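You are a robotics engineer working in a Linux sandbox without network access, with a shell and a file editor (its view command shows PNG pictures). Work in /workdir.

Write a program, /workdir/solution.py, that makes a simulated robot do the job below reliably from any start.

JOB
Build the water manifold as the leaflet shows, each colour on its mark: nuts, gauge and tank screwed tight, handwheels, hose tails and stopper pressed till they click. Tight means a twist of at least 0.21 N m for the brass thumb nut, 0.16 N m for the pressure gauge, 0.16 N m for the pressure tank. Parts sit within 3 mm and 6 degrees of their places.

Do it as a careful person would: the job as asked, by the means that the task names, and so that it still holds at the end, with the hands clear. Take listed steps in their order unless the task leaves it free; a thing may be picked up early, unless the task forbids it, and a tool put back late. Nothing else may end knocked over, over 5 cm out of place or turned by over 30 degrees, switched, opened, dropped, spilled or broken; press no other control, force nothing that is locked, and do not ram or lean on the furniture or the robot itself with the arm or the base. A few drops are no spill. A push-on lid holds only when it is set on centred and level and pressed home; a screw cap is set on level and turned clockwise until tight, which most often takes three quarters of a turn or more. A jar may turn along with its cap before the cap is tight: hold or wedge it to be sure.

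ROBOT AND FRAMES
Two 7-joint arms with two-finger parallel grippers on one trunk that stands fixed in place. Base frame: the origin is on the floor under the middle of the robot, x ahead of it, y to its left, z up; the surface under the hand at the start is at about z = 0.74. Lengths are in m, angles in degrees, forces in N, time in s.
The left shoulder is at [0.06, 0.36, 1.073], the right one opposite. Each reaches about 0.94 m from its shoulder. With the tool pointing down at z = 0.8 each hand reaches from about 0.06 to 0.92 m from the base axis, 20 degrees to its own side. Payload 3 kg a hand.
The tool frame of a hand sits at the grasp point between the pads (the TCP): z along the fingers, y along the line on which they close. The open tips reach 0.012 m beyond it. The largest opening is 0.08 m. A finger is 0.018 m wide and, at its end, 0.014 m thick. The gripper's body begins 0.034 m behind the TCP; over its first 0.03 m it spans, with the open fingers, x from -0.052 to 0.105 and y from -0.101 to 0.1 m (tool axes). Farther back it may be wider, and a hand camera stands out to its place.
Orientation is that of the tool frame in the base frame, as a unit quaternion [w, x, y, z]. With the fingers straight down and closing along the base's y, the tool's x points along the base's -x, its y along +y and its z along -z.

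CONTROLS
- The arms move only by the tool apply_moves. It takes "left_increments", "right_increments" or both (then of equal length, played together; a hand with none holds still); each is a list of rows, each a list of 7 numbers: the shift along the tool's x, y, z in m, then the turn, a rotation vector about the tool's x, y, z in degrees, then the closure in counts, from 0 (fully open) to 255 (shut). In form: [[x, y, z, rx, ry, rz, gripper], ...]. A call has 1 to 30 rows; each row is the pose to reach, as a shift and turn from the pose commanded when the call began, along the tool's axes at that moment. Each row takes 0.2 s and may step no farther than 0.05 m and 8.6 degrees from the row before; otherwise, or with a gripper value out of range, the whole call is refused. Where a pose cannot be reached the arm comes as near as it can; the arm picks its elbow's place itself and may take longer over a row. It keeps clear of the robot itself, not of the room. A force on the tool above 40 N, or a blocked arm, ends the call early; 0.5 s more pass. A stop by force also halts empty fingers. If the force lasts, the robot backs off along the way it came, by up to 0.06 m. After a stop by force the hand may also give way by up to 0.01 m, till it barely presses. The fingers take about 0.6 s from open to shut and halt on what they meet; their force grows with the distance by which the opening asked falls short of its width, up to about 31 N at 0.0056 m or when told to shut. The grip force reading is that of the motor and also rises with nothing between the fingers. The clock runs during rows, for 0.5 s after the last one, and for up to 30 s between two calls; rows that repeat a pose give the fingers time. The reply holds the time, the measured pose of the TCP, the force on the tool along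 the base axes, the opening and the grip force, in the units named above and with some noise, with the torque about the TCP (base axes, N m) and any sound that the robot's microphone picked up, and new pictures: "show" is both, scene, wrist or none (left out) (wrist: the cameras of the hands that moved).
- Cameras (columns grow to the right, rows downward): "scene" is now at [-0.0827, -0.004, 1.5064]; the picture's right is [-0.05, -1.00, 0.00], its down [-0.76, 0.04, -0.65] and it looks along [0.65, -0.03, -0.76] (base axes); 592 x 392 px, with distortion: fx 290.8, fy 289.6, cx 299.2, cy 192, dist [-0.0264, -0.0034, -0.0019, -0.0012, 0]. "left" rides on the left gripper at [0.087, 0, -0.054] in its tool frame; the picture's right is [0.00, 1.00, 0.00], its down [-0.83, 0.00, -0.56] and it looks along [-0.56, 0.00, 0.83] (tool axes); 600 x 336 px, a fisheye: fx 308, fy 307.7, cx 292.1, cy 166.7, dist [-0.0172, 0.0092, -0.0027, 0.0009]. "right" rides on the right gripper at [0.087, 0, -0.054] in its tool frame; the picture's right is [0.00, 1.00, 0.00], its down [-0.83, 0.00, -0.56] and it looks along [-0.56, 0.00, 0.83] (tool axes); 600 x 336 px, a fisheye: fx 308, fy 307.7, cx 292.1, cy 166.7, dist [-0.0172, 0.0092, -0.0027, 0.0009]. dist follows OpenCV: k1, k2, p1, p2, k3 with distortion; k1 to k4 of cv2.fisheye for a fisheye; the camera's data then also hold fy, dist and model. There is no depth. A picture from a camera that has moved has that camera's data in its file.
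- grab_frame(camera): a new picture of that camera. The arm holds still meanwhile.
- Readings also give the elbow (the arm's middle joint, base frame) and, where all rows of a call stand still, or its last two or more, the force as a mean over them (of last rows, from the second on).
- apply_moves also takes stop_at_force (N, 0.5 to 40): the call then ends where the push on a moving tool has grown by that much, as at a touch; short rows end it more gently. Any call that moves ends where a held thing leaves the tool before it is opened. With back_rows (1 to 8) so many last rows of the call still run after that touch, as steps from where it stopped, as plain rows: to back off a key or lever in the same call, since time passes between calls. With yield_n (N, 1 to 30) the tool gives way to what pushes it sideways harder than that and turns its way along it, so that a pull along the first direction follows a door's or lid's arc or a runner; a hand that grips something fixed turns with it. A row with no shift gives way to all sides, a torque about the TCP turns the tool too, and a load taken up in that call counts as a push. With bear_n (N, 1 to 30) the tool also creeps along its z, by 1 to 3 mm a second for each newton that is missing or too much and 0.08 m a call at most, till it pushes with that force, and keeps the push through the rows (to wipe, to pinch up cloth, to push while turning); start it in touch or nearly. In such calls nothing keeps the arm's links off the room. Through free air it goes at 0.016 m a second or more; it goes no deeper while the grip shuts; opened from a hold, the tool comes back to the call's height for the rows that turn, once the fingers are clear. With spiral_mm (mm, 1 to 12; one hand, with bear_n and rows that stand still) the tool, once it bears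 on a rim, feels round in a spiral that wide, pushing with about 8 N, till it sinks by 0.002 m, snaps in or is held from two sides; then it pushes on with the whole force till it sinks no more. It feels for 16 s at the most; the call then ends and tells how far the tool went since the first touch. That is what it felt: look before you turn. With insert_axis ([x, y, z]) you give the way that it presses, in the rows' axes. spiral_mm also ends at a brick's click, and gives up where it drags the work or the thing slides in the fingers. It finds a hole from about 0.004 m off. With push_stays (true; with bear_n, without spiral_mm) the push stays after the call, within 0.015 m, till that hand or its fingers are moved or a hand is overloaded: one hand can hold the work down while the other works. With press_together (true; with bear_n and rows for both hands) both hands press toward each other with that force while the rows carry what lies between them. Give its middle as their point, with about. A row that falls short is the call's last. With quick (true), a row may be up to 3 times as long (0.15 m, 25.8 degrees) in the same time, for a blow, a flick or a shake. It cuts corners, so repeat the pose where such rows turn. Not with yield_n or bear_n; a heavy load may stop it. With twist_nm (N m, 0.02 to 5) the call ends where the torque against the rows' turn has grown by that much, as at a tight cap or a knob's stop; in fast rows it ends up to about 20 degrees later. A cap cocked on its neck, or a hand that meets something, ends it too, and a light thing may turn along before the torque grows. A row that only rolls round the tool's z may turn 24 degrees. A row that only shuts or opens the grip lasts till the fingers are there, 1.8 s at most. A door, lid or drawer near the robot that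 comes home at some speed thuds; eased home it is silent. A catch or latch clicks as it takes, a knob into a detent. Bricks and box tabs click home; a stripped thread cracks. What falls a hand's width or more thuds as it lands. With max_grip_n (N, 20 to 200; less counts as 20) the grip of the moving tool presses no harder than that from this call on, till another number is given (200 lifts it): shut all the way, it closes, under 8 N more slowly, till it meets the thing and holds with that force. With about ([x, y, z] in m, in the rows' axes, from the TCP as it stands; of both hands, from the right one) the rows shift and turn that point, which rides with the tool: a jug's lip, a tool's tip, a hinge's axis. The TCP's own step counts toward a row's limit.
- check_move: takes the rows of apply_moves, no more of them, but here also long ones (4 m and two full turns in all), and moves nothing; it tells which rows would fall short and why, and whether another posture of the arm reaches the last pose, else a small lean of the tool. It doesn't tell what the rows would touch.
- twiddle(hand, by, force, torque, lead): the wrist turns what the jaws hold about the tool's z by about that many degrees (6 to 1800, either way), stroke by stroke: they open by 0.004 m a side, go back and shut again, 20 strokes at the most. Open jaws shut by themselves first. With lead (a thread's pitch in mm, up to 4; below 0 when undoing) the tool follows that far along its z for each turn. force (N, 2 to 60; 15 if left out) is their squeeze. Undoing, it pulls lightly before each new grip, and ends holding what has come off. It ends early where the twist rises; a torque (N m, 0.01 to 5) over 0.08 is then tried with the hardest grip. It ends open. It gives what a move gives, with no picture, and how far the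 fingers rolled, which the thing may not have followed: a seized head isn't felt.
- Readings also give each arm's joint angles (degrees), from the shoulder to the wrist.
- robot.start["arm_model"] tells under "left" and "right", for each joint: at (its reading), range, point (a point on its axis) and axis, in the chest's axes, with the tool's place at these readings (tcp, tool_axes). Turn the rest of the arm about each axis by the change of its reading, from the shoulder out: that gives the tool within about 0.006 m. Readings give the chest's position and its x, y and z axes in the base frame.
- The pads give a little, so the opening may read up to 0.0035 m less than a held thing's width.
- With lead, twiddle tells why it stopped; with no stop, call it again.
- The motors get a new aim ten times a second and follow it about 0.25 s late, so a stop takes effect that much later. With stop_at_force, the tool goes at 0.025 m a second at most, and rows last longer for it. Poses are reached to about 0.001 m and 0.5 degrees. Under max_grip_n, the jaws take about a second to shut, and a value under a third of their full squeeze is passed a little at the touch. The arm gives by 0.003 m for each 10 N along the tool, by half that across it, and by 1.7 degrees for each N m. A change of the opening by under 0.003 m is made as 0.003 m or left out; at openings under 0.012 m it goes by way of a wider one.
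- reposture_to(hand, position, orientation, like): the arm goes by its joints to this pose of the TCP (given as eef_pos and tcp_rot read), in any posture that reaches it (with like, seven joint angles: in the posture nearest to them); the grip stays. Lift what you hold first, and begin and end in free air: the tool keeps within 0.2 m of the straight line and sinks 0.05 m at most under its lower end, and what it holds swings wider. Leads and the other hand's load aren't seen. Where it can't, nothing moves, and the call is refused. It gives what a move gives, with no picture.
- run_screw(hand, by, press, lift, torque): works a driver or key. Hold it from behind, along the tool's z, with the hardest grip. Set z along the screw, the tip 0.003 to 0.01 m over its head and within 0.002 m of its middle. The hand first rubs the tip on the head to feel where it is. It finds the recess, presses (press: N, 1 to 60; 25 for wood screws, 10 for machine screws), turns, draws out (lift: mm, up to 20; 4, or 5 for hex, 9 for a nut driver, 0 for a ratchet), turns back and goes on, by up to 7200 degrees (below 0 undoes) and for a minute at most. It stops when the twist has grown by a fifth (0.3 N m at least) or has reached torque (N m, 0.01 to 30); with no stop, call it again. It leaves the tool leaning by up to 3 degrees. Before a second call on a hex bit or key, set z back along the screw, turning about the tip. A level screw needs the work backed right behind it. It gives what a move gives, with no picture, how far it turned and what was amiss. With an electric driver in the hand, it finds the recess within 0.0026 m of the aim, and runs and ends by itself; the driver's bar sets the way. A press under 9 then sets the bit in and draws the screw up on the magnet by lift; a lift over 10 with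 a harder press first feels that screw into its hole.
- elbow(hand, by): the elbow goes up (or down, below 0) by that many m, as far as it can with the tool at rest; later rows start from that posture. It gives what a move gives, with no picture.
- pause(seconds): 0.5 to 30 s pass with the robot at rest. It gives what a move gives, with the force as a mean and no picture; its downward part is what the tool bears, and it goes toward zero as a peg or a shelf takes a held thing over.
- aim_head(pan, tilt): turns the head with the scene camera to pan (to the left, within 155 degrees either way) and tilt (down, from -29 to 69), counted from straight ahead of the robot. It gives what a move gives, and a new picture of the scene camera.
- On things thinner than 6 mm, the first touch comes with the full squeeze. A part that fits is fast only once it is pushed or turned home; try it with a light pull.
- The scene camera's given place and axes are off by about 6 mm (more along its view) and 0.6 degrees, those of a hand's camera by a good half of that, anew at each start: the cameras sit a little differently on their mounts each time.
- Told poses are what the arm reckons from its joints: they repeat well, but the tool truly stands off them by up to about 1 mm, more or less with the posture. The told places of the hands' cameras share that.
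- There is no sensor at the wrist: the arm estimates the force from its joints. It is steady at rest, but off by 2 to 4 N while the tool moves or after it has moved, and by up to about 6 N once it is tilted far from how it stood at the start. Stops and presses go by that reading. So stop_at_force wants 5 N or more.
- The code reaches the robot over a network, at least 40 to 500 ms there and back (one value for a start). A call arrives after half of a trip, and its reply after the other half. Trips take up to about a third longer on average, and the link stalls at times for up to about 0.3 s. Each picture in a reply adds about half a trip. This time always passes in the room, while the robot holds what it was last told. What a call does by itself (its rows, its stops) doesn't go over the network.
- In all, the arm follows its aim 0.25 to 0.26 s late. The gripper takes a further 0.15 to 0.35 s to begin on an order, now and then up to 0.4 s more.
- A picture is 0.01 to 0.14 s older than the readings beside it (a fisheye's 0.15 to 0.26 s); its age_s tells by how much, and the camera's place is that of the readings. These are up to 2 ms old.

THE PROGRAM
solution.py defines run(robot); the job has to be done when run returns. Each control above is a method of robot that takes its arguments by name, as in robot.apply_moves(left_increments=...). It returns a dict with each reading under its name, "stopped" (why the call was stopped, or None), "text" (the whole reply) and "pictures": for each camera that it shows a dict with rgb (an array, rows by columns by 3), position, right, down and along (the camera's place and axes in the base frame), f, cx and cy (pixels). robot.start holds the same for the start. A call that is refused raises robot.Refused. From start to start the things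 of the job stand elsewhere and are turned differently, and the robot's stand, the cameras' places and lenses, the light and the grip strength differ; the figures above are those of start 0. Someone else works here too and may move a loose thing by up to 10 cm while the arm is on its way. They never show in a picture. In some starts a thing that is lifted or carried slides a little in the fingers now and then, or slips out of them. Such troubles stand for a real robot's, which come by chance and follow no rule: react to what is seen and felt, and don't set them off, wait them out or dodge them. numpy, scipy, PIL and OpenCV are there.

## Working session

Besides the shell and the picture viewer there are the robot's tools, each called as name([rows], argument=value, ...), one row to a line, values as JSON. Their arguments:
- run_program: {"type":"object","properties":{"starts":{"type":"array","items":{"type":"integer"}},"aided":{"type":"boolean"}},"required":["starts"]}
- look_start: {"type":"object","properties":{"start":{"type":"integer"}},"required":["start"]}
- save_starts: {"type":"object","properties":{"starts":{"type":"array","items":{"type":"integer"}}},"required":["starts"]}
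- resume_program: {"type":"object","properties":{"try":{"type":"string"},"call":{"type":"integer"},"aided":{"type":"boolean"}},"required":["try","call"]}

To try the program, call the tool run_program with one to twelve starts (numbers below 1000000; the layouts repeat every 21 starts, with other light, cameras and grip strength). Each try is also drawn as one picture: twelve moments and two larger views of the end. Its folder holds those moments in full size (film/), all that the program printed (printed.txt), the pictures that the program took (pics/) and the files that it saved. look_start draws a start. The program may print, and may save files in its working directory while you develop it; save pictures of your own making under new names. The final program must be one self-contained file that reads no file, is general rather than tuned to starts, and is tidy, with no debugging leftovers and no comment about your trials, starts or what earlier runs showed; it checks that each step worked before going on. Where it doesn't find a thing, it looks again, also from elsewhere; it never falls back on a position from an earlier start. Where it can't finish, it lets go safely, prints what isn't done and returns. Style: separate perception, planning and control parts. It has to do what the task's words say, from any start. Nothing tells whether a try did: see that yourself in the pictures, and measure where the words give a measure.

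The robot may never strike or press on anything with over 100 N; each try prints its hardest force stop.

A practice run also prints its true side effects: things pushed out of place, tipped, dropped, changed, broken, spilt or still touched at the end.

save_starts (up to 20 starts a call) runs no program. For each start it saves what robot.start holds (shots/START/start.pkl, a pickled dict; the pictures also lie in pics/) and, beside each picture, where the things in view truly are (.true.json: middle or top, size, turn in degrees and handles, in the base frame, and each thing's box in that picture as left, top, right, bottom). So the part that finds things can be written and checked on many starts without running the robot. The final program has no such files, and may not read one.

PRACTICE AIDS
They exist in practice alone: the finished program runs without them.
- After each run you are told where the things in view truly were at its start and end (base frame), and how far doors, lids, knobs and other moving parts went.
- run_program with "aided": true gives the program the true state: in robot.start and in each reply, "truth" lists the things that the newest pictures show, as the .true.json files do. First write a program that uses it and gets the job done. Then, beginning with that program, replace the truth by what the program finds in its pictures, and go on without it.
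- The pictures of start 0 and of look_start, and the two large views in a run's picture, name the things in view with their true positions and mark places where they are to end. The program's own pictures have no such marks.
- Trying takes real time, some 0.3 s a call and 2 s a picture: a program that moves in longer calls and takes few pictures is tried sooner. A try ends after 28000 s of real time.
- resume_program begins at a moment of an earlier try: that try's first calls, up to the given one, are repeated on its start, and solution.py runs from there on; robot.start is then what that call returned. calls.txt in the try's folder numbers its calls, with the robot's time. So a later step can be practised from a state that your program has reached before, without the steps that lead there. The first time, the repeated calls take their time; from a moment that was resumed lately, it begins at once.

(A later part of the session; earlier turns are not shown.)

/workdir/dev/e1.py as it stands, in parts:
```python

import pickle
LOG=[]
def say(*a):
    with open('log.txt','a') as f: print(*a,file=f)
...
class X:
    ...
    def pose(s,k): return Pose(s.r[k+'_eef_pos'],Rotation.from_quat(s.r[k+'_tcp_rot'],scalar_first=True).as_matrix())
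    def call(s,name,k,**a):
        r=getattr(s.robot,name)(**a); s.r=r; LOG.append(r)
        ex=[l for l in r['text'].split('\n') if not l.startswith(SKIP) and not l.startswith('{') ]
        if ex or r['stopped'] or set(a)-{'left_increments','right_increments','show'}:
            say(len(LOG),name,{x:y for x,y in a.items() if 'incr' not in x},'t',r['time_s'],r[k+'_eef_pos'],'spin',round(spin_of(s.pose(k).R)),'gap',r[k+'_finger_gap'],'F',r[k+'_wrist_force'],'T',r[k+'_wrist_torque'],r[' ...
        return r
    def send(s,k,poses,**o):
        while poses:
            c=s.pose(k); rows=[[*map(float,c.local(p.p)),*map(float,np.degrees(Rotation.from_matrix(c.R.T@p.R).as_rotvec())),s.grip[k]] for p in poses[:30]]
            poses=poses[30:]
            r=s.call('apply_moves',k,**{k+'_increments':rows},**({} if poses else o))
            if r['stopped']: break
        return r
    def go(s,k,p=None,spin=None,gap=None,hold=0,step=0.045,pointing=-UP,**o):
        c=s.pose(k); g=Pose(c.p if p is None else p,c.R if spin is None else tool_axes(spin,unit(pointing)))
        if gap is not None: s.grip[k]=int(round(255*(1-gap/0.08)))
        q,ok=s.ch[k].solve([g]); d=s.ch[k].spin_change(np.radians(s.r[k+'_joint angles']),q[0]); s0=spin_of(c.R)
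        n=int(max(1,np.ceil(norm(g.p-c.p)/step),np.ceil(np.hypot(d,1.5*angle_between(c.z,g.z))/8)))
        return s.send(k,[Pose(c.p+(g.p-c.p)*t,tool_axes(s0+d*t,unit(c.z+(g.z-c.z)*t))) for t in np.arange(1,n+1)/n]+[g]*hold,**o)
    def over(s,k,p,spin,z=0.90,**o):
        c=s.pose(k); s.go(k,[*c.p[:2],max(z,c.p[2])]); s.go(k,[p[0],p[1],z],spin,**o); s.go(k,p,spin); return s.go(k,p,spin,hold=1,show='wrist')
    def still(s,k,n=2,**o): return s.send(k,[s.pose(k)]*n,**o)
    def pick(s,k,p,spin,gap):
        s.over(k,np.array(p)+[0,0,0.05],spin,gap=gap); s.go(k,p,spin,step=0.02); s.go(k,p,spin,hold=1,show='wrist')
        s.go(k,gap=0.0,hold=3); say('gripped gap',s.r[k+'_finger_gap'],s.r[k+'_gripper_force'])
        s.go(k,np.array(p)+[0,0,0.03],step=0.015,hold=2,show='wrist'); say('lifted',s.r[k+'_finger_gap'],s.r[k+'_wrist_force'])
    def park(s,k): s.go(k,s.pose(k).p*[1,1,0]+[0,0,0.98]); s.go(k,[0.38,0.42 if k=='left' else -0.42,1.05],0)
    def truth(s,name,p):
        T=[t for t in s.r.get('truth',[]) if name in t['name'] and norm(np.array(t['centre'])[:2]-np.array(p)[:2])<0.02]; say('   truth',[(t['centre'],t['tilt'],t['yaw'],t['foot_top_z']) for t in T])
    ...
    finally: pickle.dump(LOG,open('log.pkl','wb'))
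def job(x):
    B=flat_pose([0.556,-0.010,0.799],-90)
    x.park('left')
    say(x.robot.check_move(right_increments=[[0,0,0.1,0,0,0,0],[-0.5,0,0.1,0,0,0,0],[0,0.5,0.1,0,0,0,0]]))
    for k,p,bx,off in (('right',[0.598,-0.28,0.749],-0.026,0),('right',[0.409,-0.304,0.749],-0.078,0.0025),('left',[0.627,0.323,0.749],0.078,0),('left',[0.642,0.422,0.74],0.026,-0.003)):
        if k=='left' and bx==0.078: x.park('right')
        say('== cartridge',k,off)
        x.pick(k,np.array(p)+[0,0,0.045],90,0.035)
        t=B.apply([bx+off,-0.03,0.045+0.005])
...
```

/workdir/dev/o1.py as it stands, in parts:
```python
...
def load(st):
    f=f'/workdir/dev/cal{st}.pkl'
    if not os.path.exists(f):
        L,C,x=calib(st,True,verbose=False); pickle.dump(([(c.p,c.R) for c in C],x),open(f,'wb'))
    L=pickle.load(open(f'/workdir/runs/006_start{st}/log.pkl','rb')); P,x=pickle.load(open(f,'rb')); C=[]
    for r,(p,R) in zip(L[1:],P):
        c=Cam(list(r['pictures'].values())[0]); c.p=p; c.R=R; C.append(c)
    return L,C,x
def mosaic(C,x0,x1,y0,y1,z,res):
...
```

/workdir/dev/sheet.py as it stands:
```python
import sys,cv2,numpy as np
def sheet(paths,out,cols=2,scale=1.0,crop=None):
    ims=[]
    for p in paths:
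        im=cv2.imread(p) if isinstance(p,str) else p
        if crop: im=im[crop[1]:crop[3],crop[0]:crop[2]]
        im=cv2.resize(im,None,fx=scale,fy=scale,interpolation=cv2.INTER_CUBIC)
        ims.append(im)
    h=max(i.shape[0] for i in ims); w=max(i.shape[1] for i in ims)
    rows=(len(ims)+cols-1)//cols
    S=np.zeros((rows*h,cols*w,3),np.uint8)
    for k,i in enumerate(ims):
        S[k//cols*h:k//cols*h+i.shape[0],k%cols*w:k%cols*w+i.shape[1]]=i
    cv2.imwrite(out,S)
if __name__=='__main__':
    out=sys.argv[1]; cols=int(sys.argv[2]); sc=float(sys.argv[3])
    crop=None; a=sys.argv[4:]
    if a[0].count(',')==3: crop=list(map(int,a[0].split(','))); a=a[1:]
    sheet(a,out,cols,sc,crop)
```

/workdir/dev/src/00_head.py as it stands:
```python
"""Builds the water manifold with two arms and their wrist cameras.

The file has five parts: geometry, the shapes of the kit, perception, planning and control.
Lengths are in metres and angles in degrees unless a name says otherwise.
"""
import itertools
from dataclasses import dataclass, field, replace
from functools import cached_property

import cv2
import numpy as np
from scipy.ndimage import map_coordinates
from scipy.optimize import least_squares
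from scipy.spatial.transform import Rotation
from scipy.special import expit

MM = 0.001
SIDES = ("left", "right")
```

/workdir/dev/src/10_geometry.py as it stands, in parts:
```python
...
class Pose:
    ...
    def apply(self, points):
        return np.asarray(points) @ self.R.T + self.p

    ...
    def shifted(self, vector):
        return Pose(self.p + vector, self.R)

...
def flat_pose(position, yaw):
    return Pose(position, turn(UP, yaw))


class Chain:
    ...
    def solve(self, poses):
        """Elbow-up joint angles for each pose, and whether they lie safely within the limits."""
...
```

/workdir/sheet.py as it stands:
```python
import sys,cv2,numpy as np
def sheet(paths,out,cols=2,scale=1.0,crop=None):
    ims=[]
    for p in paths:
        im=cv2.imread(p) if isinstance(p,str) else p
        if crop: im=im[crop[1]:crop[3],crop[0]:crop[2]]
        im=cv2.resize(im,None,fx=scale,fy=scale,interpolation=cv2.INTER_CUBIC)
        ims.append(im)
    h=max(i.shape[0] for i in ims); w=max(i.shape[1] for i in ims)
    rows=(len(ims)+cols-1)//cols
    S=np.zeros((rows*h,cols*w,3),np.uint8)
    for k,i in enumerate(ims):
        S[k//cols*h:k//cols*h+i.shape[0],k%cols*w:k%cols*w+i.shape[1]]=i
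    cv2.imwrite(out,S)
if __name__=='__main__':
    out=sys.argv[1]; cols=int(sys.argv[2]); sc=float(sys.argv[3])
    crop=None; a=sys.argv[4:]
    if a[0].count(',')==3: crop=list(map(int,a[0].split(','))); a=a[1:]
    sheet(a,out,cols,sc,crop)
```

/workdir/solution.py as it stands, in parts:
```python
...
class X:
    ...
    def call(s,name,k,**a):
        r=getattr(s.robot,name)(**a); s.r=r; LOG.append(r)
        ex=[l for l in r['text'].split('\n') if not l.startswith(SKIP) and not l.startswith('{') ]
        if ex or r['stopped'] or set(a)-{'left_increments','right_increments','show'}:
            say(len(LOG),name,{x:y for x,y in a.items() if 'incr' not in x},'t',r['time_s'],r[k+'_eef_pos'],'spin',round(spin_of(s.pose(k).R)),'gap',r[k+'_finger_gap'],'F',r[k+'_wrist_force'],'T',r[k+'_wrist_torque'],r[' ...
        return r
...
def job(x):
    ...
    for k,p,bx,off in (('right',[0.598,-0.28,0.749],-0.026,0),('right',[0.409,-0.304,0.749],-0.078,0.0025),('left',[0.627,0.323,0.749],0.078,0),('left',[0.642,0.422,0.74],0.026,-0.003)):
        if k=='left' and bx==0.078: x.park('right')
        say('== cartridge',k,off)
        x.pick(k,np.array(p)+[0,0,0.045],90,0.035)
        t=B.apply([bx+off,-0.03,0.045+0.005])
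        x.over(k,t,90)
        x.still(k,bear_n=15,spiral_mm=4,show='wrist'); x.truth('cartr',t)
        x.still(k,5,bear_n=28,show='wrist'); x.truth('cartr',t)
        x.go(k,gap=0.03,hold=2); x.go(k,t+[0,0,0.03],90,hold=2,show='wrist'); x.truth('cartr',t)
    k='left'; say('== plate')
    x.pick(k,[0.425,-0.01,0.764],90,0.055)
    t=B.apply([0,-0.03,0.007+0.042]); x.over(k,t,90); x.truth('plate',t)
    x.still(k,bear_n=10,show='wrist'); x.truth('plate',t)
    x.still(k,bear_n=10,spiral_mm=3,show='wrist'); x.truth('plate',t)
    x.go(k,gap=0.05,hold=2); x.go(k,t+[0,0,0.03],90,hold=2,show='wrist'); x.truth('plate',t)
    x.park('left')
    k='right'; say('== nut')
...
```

View /workdir/runs/009_start0/film.png

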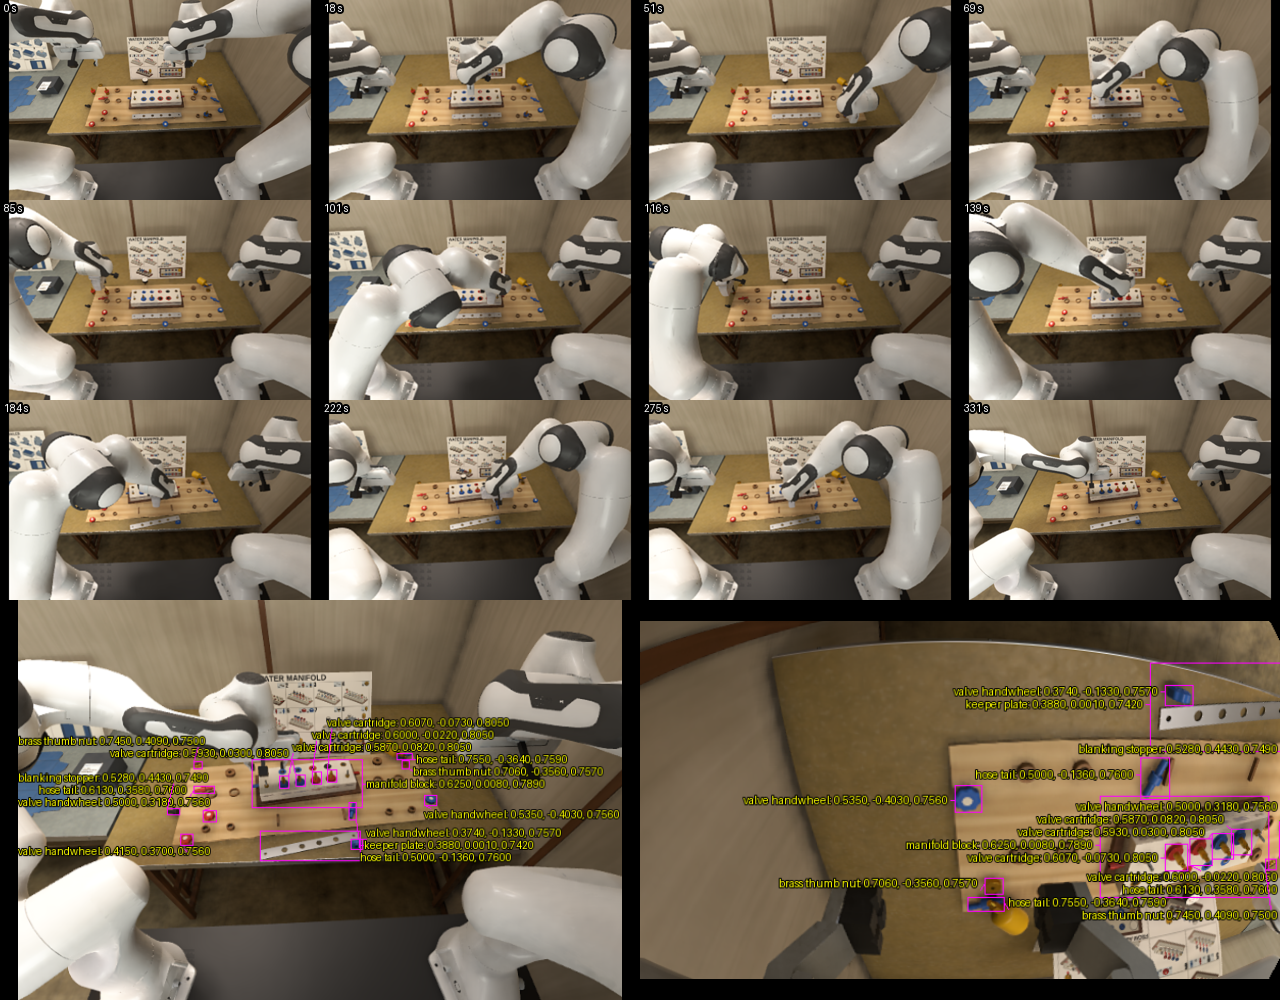

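```bash
cd /workdir
ls -l --time-style=full-iso runs/009_start0/pics/*.png | awk '{print $7,$9}' | sed 's/runs.*pics\///' | cut -c1-8,19-40 | tr '\n' ' ' | cut -c1-1500; echo; sed -n 1,40p runs/009_start0/calls.txt | cut -c1-150
```

```text
00:00:00 000_left.png 00:00:00 000_right.png 00:00:00 000_scene.png 00:00:00 008_right.png 00:00:00 010_right.png 00:00:00 013_right.png 00:00:00 018_right.png 00:00:00 019_right.png 00:00:00 021_right.png 00:00:00 023_right.png 00:00:00 028_right.png 00:00:00 031_right.png 00:00:00 033_right.png 00:00:00 038_right.png 00:00:00 040_right.png 00:00:00 042_right.png 00:00:00 044_right.png 00:00:00 052_left.png 00:00:00 055_left.png 00:00:00 057_left.png 00:00:00 062_left.png 00:00:00 064_left.png 00:00:00 065_left.png 00:00:00 068_left.png 00:00:00 073_left.png 00:00:00 075_left.png 00:00:00 078_left.png 00:00:00 083_left.png 00:00:00 084_left.png 00:00:00 085_left.png 00:00:00 088_left.png 00:00:00 094_left.png 00:00:00 096_left.png 00:00:00 099_left.png 00:00:00 104_left.png 00:00:00 105_left.png 00:00:00 106_left.png 00:00:00 109_left.png 00:00:00 116_right.png 00:00:00 118_right.png 00:00:00 120_right.png 00:00:00 125_right.png 00:00:00 126_right.png 00:00:00 129_right.png 00:00:00 131_right.png 00:00:00 135_right.png 00:00:00 137_right.png 00:00:00 139_right.png 00:00:00 144_right.png 00:00:00 145_right.png 00:00:00 147_right.png 00:00:00 149_right.png 00:00:00 156_left.png 00:00:00 158_left.png 00:00:00 160_left.png 00:00:00 164_left.png 00:00:00 165_left.png 00:00:00 168_left.png 00:00:00 170_left.png 00:00:00 172_left.png 00:00:00 174_left.png 00:00:00 175_left.png 

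1 1.2 s apply_moves
2 3.3 s apply_moves
3 3.5 s check_move
4 4.2 s apply_moves
5 7.2 s apply_moves
6 8.2 s apply_moves
7 9.2 s apply_moves
8 10.4 s apply_moves
9 11.4 s apply_moves
10 12.9 s apply_moves
11 14.2 s apply_moves
12 15.3 s apply_moves
13 18.1 s apply_moves
14 19.2 s apply_moves
15 21.0 s apply_moves
16 40.2 s apply_moves
17 41.8 s apply_moves
18 43.5 s apply_moves
19 44.9 s apply_moves
20 45.7 s apply_moves
21 47.9 s apply_moves
22 48.9 s apply_moves
23 49.9 s apply_moves
24 51.1 s apply_moves
25 52.1 s apply_moves
26 53.6 s apply_moves
27 55.0 s apply_moves
28 56.8 s apply_moves
29 59.9 s apply_moves
30 61.6 s apply_moves
31 62.6 s apply_moves
32 69.1 s apply_moves
33 70.7 s apply_moves
34 72.7 s apply_moves
35 74.1 s apply_moves
36 75.4 s apply_moves
37 78.3 s apply_moves
38 79.9 s apply_moves
39 83.0 s apply_moves
40 84.0 s apply_moves
```

```bash
cd /workdir && python3 - <<'E'
import sys; sys.path.insert(0,'/workdir/dev')
from o1 import *
from sheet import sheet
L,C,x=load(6)
print(x[12:16],[ (t['name'],t['centre'],t['tilt']) for t in L[0]['truth'] if 'tail' in t['name'] or 'block' in t['name']])
m=mosaic(C,0.4,0.9,-0.6,0.45,0.79,0.001); cv2.imwrite('v/a.png',m[:,:,::-1])
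E
```

```text
[ 0.62123871 -0.08459392  0.79922106  1.45054571] [('manifold block', [0.624, -0.086, 0.789], 0), ('hose tail', [0.584, -0.504, 0.759], 90), ('hose tail', [0.439, -0.289, 0.76], 90), ('hose tail', [0.612, 0.142, 0.78], 0)]
```

View /workdir/v/a.png

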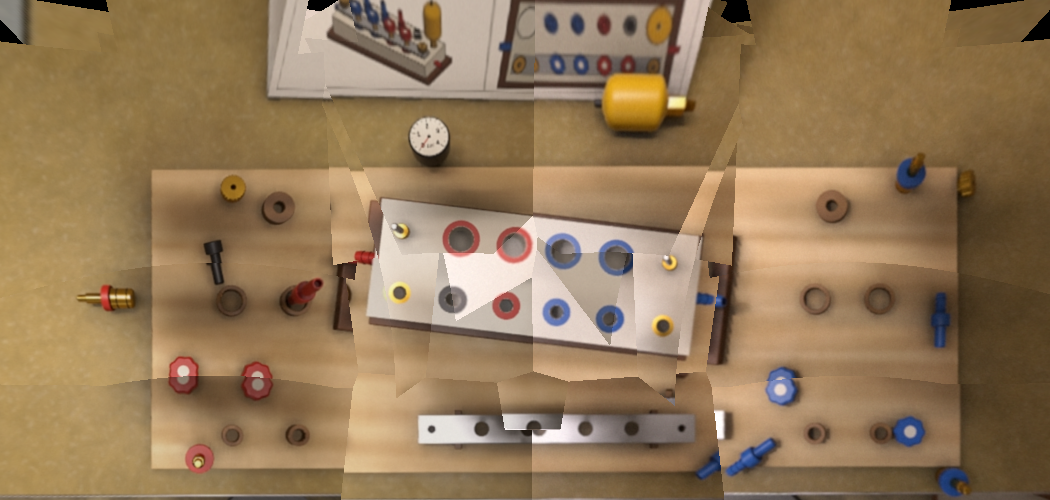

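```bash
cd /workdir && python3 - <<'E'
s=open('dev/e1.py').read()
s=s[:s.index('def job(x):')]
s=s.replace("q,ok=s.ch[k].solve([g]);","q,ok=s.ch[k].solve([g]); assert abs(np.degrees(q[0,6])+45)<160;")
s=s.replace("say(len(LOG),name,","say(len(LOG),round(time.time()-T0),name,").replace("import pickle","import pickle,time\nT0=time.time()")
s+='''
def lower(x,k,dz,f,step=0.002,**o):
    c=x.pose(k); n=int(np.ceil(dz/step))
    return x.send(k,[c.shifted([0,0,-dz*i/n]) for i in range(1,n+1)],stop_at_force=f,**o)
def screw(x,k,t,tq,name):
    for i in range(4):
        r=x.call('twiddle',k,hand=k,by=720,force=20,torque=tq,lead=1.0)
        x.grip[k]=int(255*(1-r[k+'_finger_gap']/0.08)); x.still(k,show='wrist'); x.truth(name,t)
        if r['stopped']: break
def job(x):
    if x.r['truth'][0]['centre'][0]<0.6:
        B=flat_pose([0.5565,-0.010,0.799],-90)
        x.park('left'); k='right'; say('== cartridge')
        x.pick(k,[0.598,-0.28,0.749+0.045],-90,0.035)
        t=B.apply([-0.026,-0.03,0.045+0.005]); x.over(k,t,-90)
        lower(x,k,0.035,8,0.003); x.truth('cartr',t)
        x.go(k,gap=0.03,hold=1); x.go(k,t+[0,0,0.03],-90,hold=2,show='wrist'); x.truth('cartr',t)
        say('== plate')
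        x.pick(k,[0.425,-0.01,0.764],-90,0.055)
        t=B.apply([0,-0.03,0.007+0.042]); x.over(k,t,-90); x.truth('plate',t)
        lower(x,k,0.04,8,0.003,show='wrist'); x.truth('plate',t)
        if x.pose(k).p[2]>0.82: x.still(k,bear_n=10,spiral_mm=3,show='wrist'); x.truth('plate',t)
        x.go(k,gap=0.05,hold=1); x.go(k,t+[0,0,0.03],-90,hold=2,show='wrist'); x.truth('plate',t)
        say('== nut')
        x.pick(k,[0.621,-0.377,0.749+0.014],0,0.05)
        t=B.apply([0.134,-0.03,0.03+0.014+0.004]); x.over(k,t,0)
        lower(x,k,0.025,6,0.0015,show='wrist'); x.truth('nut',t)
        if x.pose(k).p[2]>0.799+0.043: x.still(k,bear_n=8,spiral_mm=3,show='wrist'); x.truth('nut',t)
        screw(x,k,t,0.3,'nut')
        x.go(k,t+[0,0,0.03],hold=2,show='wrist'); x.truth('nut',t)
        say('== wheel')
        x.pick(k,[0.448,-0.411,0.749+0.0135],-90,0.055)
        t=B.apply([-0.026,-0.03,0.037+0.0135+0.004]); x.over(k,t,-90)
        lower(x,k,0.02,6,0.0015,show='wrist'); x.truth('wheel',t)
        if x.pose(k).p[2]>0.799+0.0495: x.still(k,bear_n=8,spiral_mm=3,show='wrist'); x.truth('wheel',t)
        for f in (12,22,32): lower(x,k,0.016,f,0.001,show='wrist'); x.truth('wheel',t)
        x.go(k,gap=0.05,hold=2); x.go(k,t+[0,0,0.03],-90,hold=2,show='wrist'); x.truth('wheel',t)
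    else:
        B=flat_pose([0.622,-0.0855,0.799],83.1)
        x.park('right'); k='left'; say('== tail')
        x.pick(k,[0.612,0.142,0.749+0.051],0,0.035)
        t=B.apply([0.026,0.03,0.051+0.004]); x.over(k,t,0)
        lower(x,k,0.035,6,0.002,show='wrist'); x.truth('tail',t)
        if x.pose(k).p[2]>0.799+0.048: x.still(k,bear_n=8,spiral_mm=3,show='wrist'); x.truth('tail',t)
        for f in (12,22,32): lower(x,k,0.025,f,0.001,show='wrist'); x.truth('tail',t)
        x.go(k,gap=0.03,hold=2); x.go(k,t+[0,0,0.03],0,hold=2,show='wrist'); x.truth('tail',t)
        say('== gauge')
        x.pick(k,[0.764,0.020,0.74+0.042],0,0.065)
        t=B.apply([-0.134,0.03,0.042+0.004]); x.over(k,t,0)
        lower(x,k,0.02,6,0.0015,show='wrist')
        if x.pose(k).p[2]>0.799+0.041: x.still(k,bear_n=8,spiral_mm=3,show='wrist')
        screw(x,k,t,0.25,'gauge')
        x.go(k,t+[0,0,0.04],hold=2,show='wrist')
'''
open('dev/e2.py','w').write(s)
E
cat dev/src/00_head.py dev/src/10_geometry.py dev/e2.py > solution.py && python3 -c "
import pickle
for s in (0,6): print(pickle.load(open(f'/workdir/runs/006_start{s}/log.pkl','rb'))[0]['truth'][0])"
```

```text
{'name': 'manifold block', 'centre': [0.555, -0.01, 0.789], 'size': [0.368, 0.14, 0.08], 'yaw': -90.0, 'tilt': 0, 'foot_top_z': [0.749, 0.829]}
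{'name': 'manifold block', 'centre': [0.624, -0.086, 0.789], 'size': [0.368, 0.14, 0.08], 'yaw': 83.0, 'tilt': 0, 'foot_top_z': [0.749, 0.829]}
```

run_program(starts=[0,6], aided=true)

```text
start 0: the program crashed; ended at 16 s after 11 calls; force stops 0; side effects: wm valve0 is still touched; picture: runs/010_start0/film.png
truly, at the start (base frame, m): manifold block middle [0.555, -0.01, 0.789], turned -90.0 degrees; valve cartridge middle [0.598, -0.28, 0.779], turned 15.0 degrees; valve cartridge middle [0.409, -0.304, 0.779], turned -122.0 degrees; valve cartridge middle [0.642, 0.422, 0.77], turned 54.0 degrees; valve cartridge middle [0.627, 0.323, 0.779], turned -98.0 degrees; keeper plate middle [0.425, -0.01, 0.759], turned -90.0 degrees; valve handwheel middle [0.369, -0.058, 0.754], turned -102.0 degrees; hose tail middle [0.669, -0.388, 0.759], turned 22.0 degrees; valve handwheel middle [0.448, -0.411, 0.756], turned 99.0 degrees; hose tail middle [0.535, -0.399, 0.759], turned -41.0 degrees; valve handwheel middle [0.464, 0.31, 0.756], turned 65.0 degrees; hose tail middle [0.58, 0.343, 0.76], turned -170.0 degrees; valve handwheel middle [0.383, 0.368, 0.756], turned -165.0 degrees; blanking stopper middle [0.528, 0.436, 0.749], turned -6.0 degrees; brass thumb nut middle [0.715, 0.392, 0.75], turned 178.0 degrees; brass thumb nut middle [0.621, -0.377, 0.757], turned -169.0 degrees
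truly, at the end (base frame, m): manifold block middle [0.555, -0.01, 0.789], turned -90.0 degrees; valve cartridge middle [0.598, -0.28, 0.885], turned 14.0 degrees; valve cartridge middle [0.409, -0.304, 0.779], turned -122.0 degrees; valve cartridge middle [0.642, 0.422, 0.77], turned 54.0 degrees; valve cartridge middle [0.627, 0.323, 0.779], turned -98.0 degrees; keeper plate middle [0.425, -0.01, 0.759], turned -90.0 degrees; valve handwheel middle [0.369, -0.058, 0.754], turned -102.0 degrees; hose tail middle [0.669, -0.388, 0.759], turned 23.0 degrees; valve handwheel middle [0.448, -0.411, 0.756], turned 99.0 degrees; hose tail middle [0.535, -0.399, 0.759], turned -41.0 degrees; valve handwheel middle [0.464, 0.31, 0.756], turned 65.0 degrees; hose tail middle [0.58, 0.343, 0.76], turned -170.0 degrees; valve handwheel middle [0.383, 0.368, 0.756], turned -165.0 degrees; blanking stopper middle [0.528, 0.436, 0.749], turned -6.0 degrees; brass thumb nut middle [0.715, 0.392, 0.75], turned 178.0 degrees; brass thumb nut middle [0.621, -0.377, 0.757], turned -169.0 degrees
Traceback (most recent call last):
  File "solution.py", line 209, in run
    try: job(x)
         ~~~^^^
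  File "solution.py", line 225, in job
    t=B.apply([-0.026,-0.03,0.045+0.005]); x.over(k,t,-90)
                                           ~~~~~~^^^^^^^^^
  File "solution.py", line 198, in over
    c=s.pose(k); s.go(k,[*c.p[:2],max(z,c.p[2])]); s.go(k,[p[0],p[1],z],spin,**o); s.go(k,p,spin); return s.go(k,p,spin,hold=1,show='wrist')
                                                   ~~~~^^^^^^^^^^^^^^^^^^^^^^^^^^
  File "solution.py", line 194, in go
    q,ok=s.ch[k].solve([g]); assert abs(np.degrees(q[0,6])+45)<160; d=s.ch[k].spin_change(np.radians(s.r[k+'_joint angles']),q[0]); s0=spin_of(c.R)
                                    ^^^^^^^^^^^^^^^^^^^^^^^^^^^^^^
AssertionError

start 6: the program ran to its end; ended at 162 s after 38 calls; force stops 0; side effects: none; picture: runs/010_start6/film.png
truly, at the start (base frame, m): manifold block middle [0.624, -0.086, 0.789], turned 83.0 degrees; valve cartridge middle [0.733, -0.466, 0.779], turned -117.0 degrees; valve cartridge middle [0.412, -0.513, 0.77], turned -180.0 degrees; valve cartridge middle [0.613, 0.36, 0.756], turned -121.0 degrees; valve cartridge middle [0.442, 0.251, 0.779], turned -164.0 degrees; keeper plate middle [0.475, -0.11, 0.759], turned -90.0 degrees; valve handwheel middle [0.467, -0.467, 0.756], turned -26.0 degrees; hose tail middle [0.584, -0.504, 0.759], turned 89.0 degrees; valve handwheel middle [0.514, -0.323, 0.756], turned -112.0 degrees; hose tail middle [0.439, -0.289, 0.76], turned 35.0 degrees; valve handwheel middle [0.522, 0.187, 0.756], turned -113.0 degrees; hose tail middle [0.612, 0.142, 0.78], turned 16.0 degrees; valve handwheel middle [0.529, 0.27, 0.756], turned 132.0 degrees; blanking stopper middle [0.648, 0.233, 0.758], turned 146.0 degrees; brass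 thumb nut middle [0.726, 0.213, 0.757], turned 26.0 degrees; brass thumb nut middle [0.732, -0.538, 0.752], turned 69.0 degrees
truly, at the end (base frame, m): manifold block middle [0.624, -0.086, 0.789], turned 83.0 degrees; valve cartridge middle [0.733, -0.466, 0.779], turned -117.0 degrees; valve cartridge middle [0.412, -0.513, 0.77], turned -180.0 degrees; valve cartridge middle [0.613, 0.36, 0.756], turned -121.0 degrees; valve cartridge middle [0.442, 0.251, 0.779], turned -164.0 degrees; keeper plate middle [0.475, -0.11, 0.759], turned -90.0 degrees; valve handwheel middle [0.467, -0.467, 0.756], turned -26.0 degrees; hose tail middle [0.584, -0.504, 0.76], turned 89.0 degrees; valve handwheel middle [0.514, -0.323, 0.756], turned -112.0 degrees; hose tail middle [0.439, -0.289, 0.76], turned 35.0 degrees; valve handwheel middle [0.522, 0.187, 0.756], turned -113.0 degrees; hose tail middle [0.595, -0.056, 0.806], turned 15.0 degrees; valve handwheel middle [0.529, 0.27, 0.756], turned 132.0 degrees; blanking stopper middle [0.648, 0.233, 0.758], turned 146.0 degrees; brass thumb nut middle [0.726, 0.213, 0.757], turned 26.0 degrees; brass thumb nut middle [0.732, -0.538, 0.752], turned 69.0 degrees
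```

```bash
cd /workdir; cat runs/010_start0/log.txt runs/010_start6/log.txt | sed "s/; the commanded pose is now the measured one//g; s/'stopped in row[^']*'//; s/, 'show': 'wrist'//" | cut -c1-420
```

```text
== cartridge
gripped gap 0.0113 31.0
lifted 0.0113 [-1.3, 1.2, -1.0]
== tail
gripped gap 0.0104 39.9
lifted 0.0104 [-0.3, -0.8, -1.4]
15 41 apply_moves {'stop_at_force': 6} t 25.2 [0.5958, -0.0564, 0.8273] spin 0 gap 0.0104 F [-0.2, -1.3, -0.5] T [0.07, -0.15, 0.01] stopped in row 15 (left hand): the force on the tool changed by as much as was asked; the commanded pose now lies on the row's line, as far along as the tool got ["stopped in row 15 (left hand): the force on the tool changed by as much as was asked; the commanded pose now lies on the ro
   truth [([0.595, -0.056, 0.807], 0, 16.0, [0.776, 0.839])]
16 51 apply_moves {'stop_at_force': 12} t 27.9 [0.5963, -0.0567, 0.8273] spin 0 gap 0.0104 F [0.3, -1.2, -0.9] T [0.18, -0.06, -0.05] stopped in row 9 (left hand): the force on the tool changed by as much as was asked; the commanded pose now lies on the row's line, as far along as the tool got ["stopped in row 9 (left hand): the force on the tool changed by as much as was asked; the commanded pose now lies on the row
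   truth [([0.596, -0.056, 0.807], 0, 16.0, [0.776, 0.839])]
17 65 apply_moves {'stop_at_force': 22} t 31.5 [0.5961, -0.0561, 0.8272] spin 0 gap 0.0104 F [0.4, -0.5, 0.0] T [-0.07, 0.04, -0.12] stopped in row 13 (left hand): the force on the tool changed by as much as was asked; the commanded pose now lies on the row's line, as far along as the tool got ["stopped in row 13 (left hand): the force on the tool changed by as much as was asked; the commanded pose now lies on the ro
   truth [([0.596, -0.056, 0.807], 1, 15.0, [0.776, 0.839])]
18 79 apply_moves {'stop_at_force': 32} t 36.2 [0.5961, -0.0559, 0.826] spin 0 gap 0.0104 F [-2.2, -3.1, 1.5] T [0.23, -0.2, -0.06] stopped in row 19 (left hand): the force on the tool changed by as much as was asked; the commanded pose now lies on the row's line, as far along as the tool got ['heard: snap', "stopped in row 19 (left hand): the force on the tool changed by as much as was asked; the commanded pose now 
   truth [([0.596, -0.056, 0.806], 0, 15.0, [0.775, 0.837])]
   truth [([0.596, -0.056, 0.806], 0, 15.0, [0.775, 0.837])]
== gauge
gripped gap 0.0407 40.2
lifted 0.0407 [-1.5, -1.9, -5.0]
33 124 apply_moves {'stop_at_force': 6} t 61.0 [0.5758, -0.2157, 0.8388] spin 0 gap 0.0407 F [-0.5, 0.4, -1.7] T [-0.02, -0.07, 0.03] stopped in row 8 (left hand): the force on the tool changed by as much as was asked; the commanded pose now lies on the row's line, as far along as the tool got ["stopped in row 8 (left hand): the force on the tool changed by as much as was asked; the commanded pose now lies on the row
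34 204 twiddle {'hand': 'left', 'by': 720, 'force': 20, 'torque': 0.25, 'lead': 1.0} t 105.9 [0.5759, -0.215, 0.8361] spin -180 gap 0.063 F [0.5, -1.8, -0.7] T [0.01, 0.04, -0.06] None ['fingers rolled: 720.0', 'strokes: 5']
   truth []
36 305 twiddle {'hand': 'left', 'by': 720, 'force': 20, 'torque': 0.25, 'lead': 1.0} t 158.4 [0.5757, -0.2148, 0.8337] spin 171 gap 0.0623 F [0.6, -1.0, -0.5] T [0.13, 0.07, -0.11] the twist at the wrist rose to the torque asked for ['fingers rolled: 562.0', 'strokes: 5', 'stopped: the twist at the wrist rose to the torque asked for']
   truth []
```

```bash
cd /workdir
python3 - <<'E'
s=open('dev/e2.py').read()
s=s.replace(',-90,0.0',',90,0.0').replace('t,-90)','t,90)').replace('],-90,hold','],90,hold')
s=s.replace("""def screw(x,k,t,tq,name):
    for i in range(4):
        r=x.call('twiddle',k,hand=k,by=720,force=20,torque=tq,lead=1.0)""","""def strip(x,k,t,name):
    for tq in (0.35,0.5,0.7,1.0):
        r=x.call('twiddle',k,hand=k,by=90,force=20,torque=tq,lead=2.0)
        x.grip[k]=int(255*(1-r[k+'_finger_gap']/0.08)); x.truth(name,t)
def screw(x,k,t,tq,name):
    for i in range(6):
        r=x.call('twiddle',k,hand=k,by=540,force=20,torque=tq,lead=2.0)""")
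s=s.replace("screw(x,k,t,0.3,'nut')","screw(x,k,t,0.3,'nut'); strip(x,k,t,'nut')").replace("screw(x,k,t,0.25,'gauge')","screw(x,k,t,0.25,'gauge'); x.go(k,t+[0,0,0.04],0,hold=2,show='wrist');x.go(k,t+[0.05,0,0.06],-80,hold=2,show='wrist'); x.go(k,t+[0,0,0.04],0); x.go(k,t-[0,0,0.012],0); strip(x,k,t,'gauge')")
a=s.index("say('== tail')"); b=s.index("say('== gauge')")
s=s[:a]+s[b:]
s=s.replace("[e[:600] for e in ex]","[e[:200] for e in ex if not e.startswith('stopped')]").replace("r['stopped'],[e","(r['stopped'] or '')[:90],[e")
open('dev/e2.py','w').write(s)
E
cat dev/src/00_head.py dev/src/10_geometry.py dev/e2.py > solution.py
```

```text
(no output)
```

run_program(starts=[0,6], aided=true)

```text
start 0: the program crashed; ended at 359 s after 59 calls; force stops 0; side effects: none; picture: runs/011_start0/film.png
truly, at the start (base frame, m): manifold block middle [0.555, -0.01, 0.789], turned -90.0 degrees; valve cartridge middle [0.598, -0.28, 0.779], turned 15.0 degrees; valve cartridge middle [0.409, -0.304, 0.779], turned -122.0 degrees; valve cartridge middle [0.642, 0.422, 0.77], turned 54.0 degrees; valve cartridge middle [0.627, 0.323, 0.779], turned -98.0 degrees; keeper plate middle [0.425, -0.01, 0.759], turned -90.0 degrees; valve handwheel middle [0.369, -0.058, 0.754], turned -102.0 degrees; hose tail middle [0.669, -0.388, 0.759], turned 22.0 degrees; valve handwheel middle [0.448, -0.411, 0.756], turned 99.0 degrees; hose tail middle [0.535, -0.399, 0.759], turned -41.0 degrees; valve handwheel middle [0.464, 0.31, 0.756], turned 65.0 degrees; hose tail middle [0.58, 0.343, 0.76], turned -170.0 degrees; valve handwheel middle [0.383, 0.368, 0.756], turned -165.0 degrees; blanking stopper middle [0.528, 0.436, 0.749], turned -6.0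 degrees; brass thumb nut middle [0.715, 0.392, 0.75], turned 178.0 degrees; brass thumb nut middle [0.621, -0.377, 0.757], turned -169.0 degrees
truly, at the end (base frame, m): manifold block middle [0.554, -0.012, 0.789], turned -90.0 degrees; valve cartridge middle [0.527, 0.015, 0.805], turned 13.0 degrees; valve cartridge middle [0.41, -0.304, 0.779], turned -122.0 degrees; valve cartridge middle [0.642, 0.422, 0.77], turned 54.0 degrees; valve cartridge middle [0.627, 0.323, 0.779], turned -98.0 degrees; keeper plate middle [0.423, -0.011, 0.759], turned -90.0 degrees; valve handwheel middle [0.368, -0.058, 0.753], turned -102.0 degrees; hose tail middle [0.669, -0.388, 0.759], turned 15.0 degrees; valve handwheel middle [0.449, -0.411, 0.756], turned 99.0 degrees; hose tail middle [0.535, -0.399, 0.76], turned -41.0 degrees; valve handwheel middle [0.464, 0.31, 0.756], turned 65.0 degrees; hose tail middle [0.581, 0.342, 0.76], turned -170.0 degrees; valve handwheel middle [0.383, 0.368, 0.756], turned -165.0 degrees; blanking stopper middle [0.528, 0.436, 0.749], turned -6.0 degrees; brass thumb nut middle [0.715, 0.392, 0.75], turned 178.0 degrees; brass thumb nut middle [0.525, -0.146, 0.82], turned -168.0 degrees
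Traceback (most recent call last):
  File "solution.py", line 209, in run
    try: job(x)
         ~~~^^^
  File "solution.py", line 244, in job
    x.go(k,t+[0,0,0.03],hold=2,show='wrist'); x.truth('nut',t)
    ~~~~^^^^^^^^^^^^^^^^^^^^^^^^^^^^^^^^^^^^
  File "solution.py", line 194, in go
    q,ok=s.ch[k].solve([g]); assert abs(np.degrees(q[0,6])+45)<160; d=s.ch[k].spin_change(np.radians(s.r[k+'_joint angles']),q[0]); s0=spin_of(c.R)
                                    ^^^^^^^^^^^^^^^^^^^^^^^^^^^^^^
AssertionError

start 6: the program ran to its end; ended at 209 s after 30 calls; force stops 0; side effects: none; picture: runs/011_start6/film.png
truly, at the start (base frame, m): manifold block middle [0.624, -0.086, 0.789], turned 83.0 degrees; valve cartridge middle [0.733, -0.466, 0.779], turned -117.0 degrees; valve cartridge middle [0.412, -0.513, 0.77], turned -180.0 degrees; valve cartridge middle [0.613, 0.36, 0.756], turned -121.0 degrees; valve cartridge middle [0.442, 0.251, 0.779], turned -164.0 degrees; keeper plate middle [0.475, -0.11, 0.759], turned -90.0 degrees; valve handwheel middle [0.467, -0.467, 0.756], turned -26.0 degrees; hose tail middle [0.584, -0.504, 0.759], turned 89.0 degrees; valve handwheel middle [0.514, -0.323, 0.756], turned -112.0 degrees; hose tail middle [0.439, -0.289, 0.76], turned 35.0 degrees; valve handwheel middle [0.522, 0.187, 0.756], turned -113.0 degrees; hose tail middle [0.612, 0.142, 0.78], turned 16.0 degrees; valve handwheel middle [0.529, 0.27, 0.756], turned 132.0 degrees; blanking stopper middle [0.648, 0.233, 0.758], turned 146.0 degrees; brass thumb nut middle [0.726, 0.213, 0.757], turned 26.0 degrees; brass thumb nut middle [0.732, -0.538, 0.752], turned 69.0 degrees
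truly, at the end (base frame, m): manifold block middle [0.624, -0.086, 0.789], turned 83.0 degrees; valve cartridge middle [0.733, -0.466, 0.779], turned -117.0 degrees; valve cartridge middle [0.412, -0.513, 0.77], turned -180.0 degrees; valve cartridge middle [0.613, 0.36, 0.756], turned -121.0 degrees; valve cartridge middle [0.442, 0.251, 0.779], turned -164.0 degrees; keeper plate middle [0.475, -0.11, 0.759], turned -90.0 degrees; valve handwheel middle [0.467, -0.467, 0.756], turned -26.0 degrees; hose tail middle [0.584, -0.504, 0.76], turned 89.0 degrees; valve handwheel middle [0.514, -0.323, 0.756], turned -112.0 degrees; hose tail middle [0.439, -0.289, 0.76], turned 35.0 degrees; valve handwheel middle [0.522, 0.187, 0.756], turned -113.0 degrees; hose tail middle [0.612, 0.142, 0.78], turned 16.0 degrees; valve handwheel middle [0.529, 0.27, 0.756], turned 132.0 degrees; blanking stopper middle [0.648, 0.233, 0.758], turned 145.0 degrees; brass thumb nut middle [0.726, 0.213, 0.757], turned 26.0 degrees; brass thumb nut middle [0.732, -0.538, 0.752], turned 70.0 degrees
```

```bash
cd /workdir; cat runs/011_start0/log.txt runs/011_start6/log.txt | sed "s/, 'show': 'wrist'//" | cut -c1-420
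```

```text
== cartridge
gripped gap 0.0113 30.8
lifted 0.0113 [-0.2, -0.4, -1.4]
15 46 apply_moves {'stop_at_force': 8} t 23.6 [0.527, 0.0159, 0.8201] spin 90 gap 0.0113 F [-0.5, 0.8, 1.7] T [-0.1, -0.12, 0.23] stopped in row 12 (right hand): the force on the tool changed by as much as was asked; the []
   truth [([0.528, 0.017, 0.806], 0, 14.0, [0.775, 0.836])]
   truth [([0.527, 0.017, 0.805], 0, 14.0, [0.775, 0.836])]
== plate
gripped gap 0.0313 30.5
lifted 0.0313 [-0.6, -0.3, -1.6]
26 75 apply_moves {} t 36.8 [0.4244, -0.0104, 0.8994] spin 90 gap 0.0 F [-0.3, -0.3, -1.0] T [-0.21, -0.1, -0.24] stopped in row 3 (right hand): the held thing left the tool; the commanded pose is now the []
   truth []
30 86 apply_moves {'stop_at_force': 8} t 43.5 [0.5266, -0.0103, 0.8108] spin 90 gap 0.0 F [-0.9, -0.1, 1.9] T [0.07, 0.06, 0.26] stopped in row 14 (right hand): the force on the tool changed by as much as was asked; the []
   truth []
   truth []
== nut
gripped gap 0.0279 31.0
lifted 0.0279 [-0.8, 0.3, -1.8]
45 129 apply_moves {'stop_at_force': 6} t 66.3 [0.5265, -0.1441, 0.8314] spin 0 gap 0.0277 F [-0.3, -0.8, 2.5] T [0.11, -0.22, 0.11] stopped in row 13 (right hand): the force on the tool changed by as much as was asked; the []
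   truth [([0.527, -0.144, 0.826], 0, -166.0, [0.818, 0.834])]
46 219 twiddle {'hand': 'right', 'by': 540, 'force': 20, 'torque': 0.3, 'lead': 2.0} t 106.5 [0.5265, -0.1441, 0.8306] spin -1 gap 0.0437 F [-1.4, 0.9, 0.8] T [-0.28, -0.21, 0.1]  ['fingers rolled: 540.0', 'strokes: 5']
   truth [([0.527, -0.144, 0.824], 0, 14.0, [0.816, 0.832])]
48 322 twiddle {'hand': 'right', 'by': 540, 'force': 20, 'torque': 0.3, 'lead': 2.0} t 148.4 [0.5255, -0.1446, 0.8301] spin -1 gap 0.0437 F [-1.1, -0.8, -1.7] T [-0.01, -0.07, 0.08]  ['fingers rolled: 540.0', 'strokes: 5']
   truth [([0.527, -0.144, 0.823], 0, -166.0, [0.815, 0.831])]
50 429 twiddle {'hand': 'right', 'by': 540, 'force': 20, 'torque': 0.3, 'lead': 2.0} t 191.6 [0.5255, -0.1445, 0.8296] spin -2 gap 0.0437 F [-1.4, -0.1, -0.4] T [-0.2, -0.33, -0.06]  ['fingers rolled: 540.0', 'strokes: 5']
   truth [([0.527, -0.144, 0.821], 0, 13.0, [0.813, 0.829])]
52 540 twiddle {'hand': 'right', 'by': 540, 'force': 20, 'torque': 0.3, 'lead': 2.0} t 234.7 [0.5262, -0.1444, 0.8292] spin -2 gap 0.0428 F [-2.8, -1.0, 0.4] T [-0.11, -0.33, 0.12]  ['fingers rolled: 540.0', 'strokes: 5']
   truth [([0.527, -0.144, 0.82], 0, -165.0, [0.812, 0.828])]
54 715 twiddle {'hand': 'right', 'by': 540, 'force': 20, 'torque': 0.3, 'lead': 2.0} t 302.5 [0.526, -0.1453, 0.8296] spin 82 gap 0.043 F [-1.4, -0.3, 0.0] T [-0.18, -0.1, 0.1] the twist at the wrist rose to the torque asked for ['fingers rolled: 455.0', 'strokes: 8']
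   truth [([0.527, -0.145, 0.82], 0, -168.0, [0.812, 0.828])]
56 743 twiddle {'hand': 'right', 'by': 90, 'force': 20, 'torque': 0.35, 'lead': 2.0} t 312.7 [0.526, -0.1458, 0.8286] spin -8 gap 0.0441 F [-1.5, -1.1, 0.6] T [0.12, -0.08, -0.07]  ['fingers rolled: 90.0', 'strokes: 2']
   truth [([0.527, -0.145, 0.82], 0, -168.0, [0.812, 0.828])]
57 770 twiddle {'hand': 'right', 'by': 90, 'force': 20, 'torque': 0.5, 'lead': 2.0} t 322.1 [0.5259, -0.1458, 0.8287] spin -98 gap 0.0443 F [0.3, 0.5, -0.3] T [-0.2, -0.06, 0.02]  ['fingers rolled: 90.0', 'strokes: 2']
   truth [([0.526, -0.145, 0.82], 0, -168.0, [0.812, 0.828])]
58 817 twiddle {'hand': 'right', 'by': 90, 'force': 20, 'torque': 0.7, 'lead': 2.0} t 343.9 [0.5254, -0.146, 0.829] spin -68 gap 0.0441 F [-1.1, -0.6, -1.3] T [-0.26, -0.34, -0.04]  ['fingers rolled: 90.0', 'strokes: 2']
   truth [([0.526, -0.146, 0.82], 0, -168.0, [0.812, 0.828])]
59 853 twiddle {'hand': 'right', 'by': 90, 'force': 20, 'torque': 1.0, 'lead': 2.0} t 358.8 [0.5245, -0.1463, 0.8295] spin -98 gap 0.0441 F [-2.0, -0.5, -0.2] T [-0.05, -0.34, -0.06]  ['fingers rolled: 90.0', 'strokes: 2']
   truth [([0.525, -0.146, 0.82], 0, -168.0, [0.812, 0.828])]
== gauge
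gripped gap 0.0407 39.6
lifted 0.0407 [-0.9, -1.9, -2.2]
15 45 apply_moves {'stop_at_force': 6} t 24.8 [0.5753, -0.2153, 0.8391] spin 0 gap 0.0407 F [-0.4, -1.4, -0.8] T [0.06, -0.06, 0.02] stopped in row 7 (left hand): the force on the tool changed by as much as was asked; the c []
16 114 twiddle {'hand': 'left', 'by': 540, 'force': 20, 'torque': 0.25, 'lead': 2.0} t 56.9 [0.576, -0.2149, 0.837] spin 180 gap 0.063 F [-0.3, -1.1, -0.1] T [0.12, -0.05, -0.01]  ['fingers rolled: 540.0', 'strokes: 4']
   truth []
18 198 twiddle {'hand': 'left', 'by': 540, 'force': 20, 'torque': 0.25, 'lead': 2.0} t 101.1 [0.5758, -0.2148, 0.8345] spin 180 gap 0.0619 F [0.1, -2.9, -1.6] T [0.15, -0.07, -0.11]  ['fingers rolled: 540.0', 'strokes: 4']
   truth []
20 257 twiddle {'hand': 'left', 'by': 540, 'force': 20, 'torque': 0.25, 'lead': 2.0} t 130.3 [0.5763, -0.215, 0.8332] spin 171 gap 0.0623 F [0.7, -1.6, 0.7] T [0.13, 0.0, -0.19] the twist at the wrist rose to the torque asked for ['fingers rolled: 206.0', 'strokes: 3']
   truth []
26 304 twiddle {'hand': 'left', 'by': 90, 'force': 20, 'torque': 0.35, 'lead': 2.0} t 159.5 [0.5765, -0.2149, 0.8338] spin -6 gap 0.0619 F [-1.1, -2.0, -2.2] T [0.21, -0.19, -0.09] the twist at the wrist rose to the torque asked for ['fingers rolled: 1.0', 'strokes: 2']
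   truth []
27 358 twiddle {'hand': 'left', 'by': 90, 'force': 20, 'torque': 0.5, 'lead': 2.0} t 180.2 [0.5759, -0.2154, 0.8332] spin -100 gap 0.0623 F [-0.2, -0.8, -1.7] T [0.06, 0.0, -0.02]  ['fingers rolled: 90.0', 'strokes: 3']
   truth []
28 387 twiddle {'hand': 'left', 'by': 90, 'force': 20, 'torque': 0.7, 'lead': 2.0} t 190.3 [0.5744, -0.2147, 0.8338] spin 170 gap 0.0634 F [0.1, -1.4, -1.4] T [0.08, -0.01, -0.04]  ['fingers rolled: 90.0', 'strokes: 2']
   truth []
29 432 twiddle {'hand': 'left', 'by': 90, 'force': 20, 'torque': 1.0, 'lead': 2.0} t 207.1 [0.5757, -0.2152, 0.835] spin 141 gap 0.0623 F [-1.7, -1.9, -1.7] T [0.19, -0.17, -0.04]  ['fingers rolled: 90.0', 'strokes: 2']
   truth []
```

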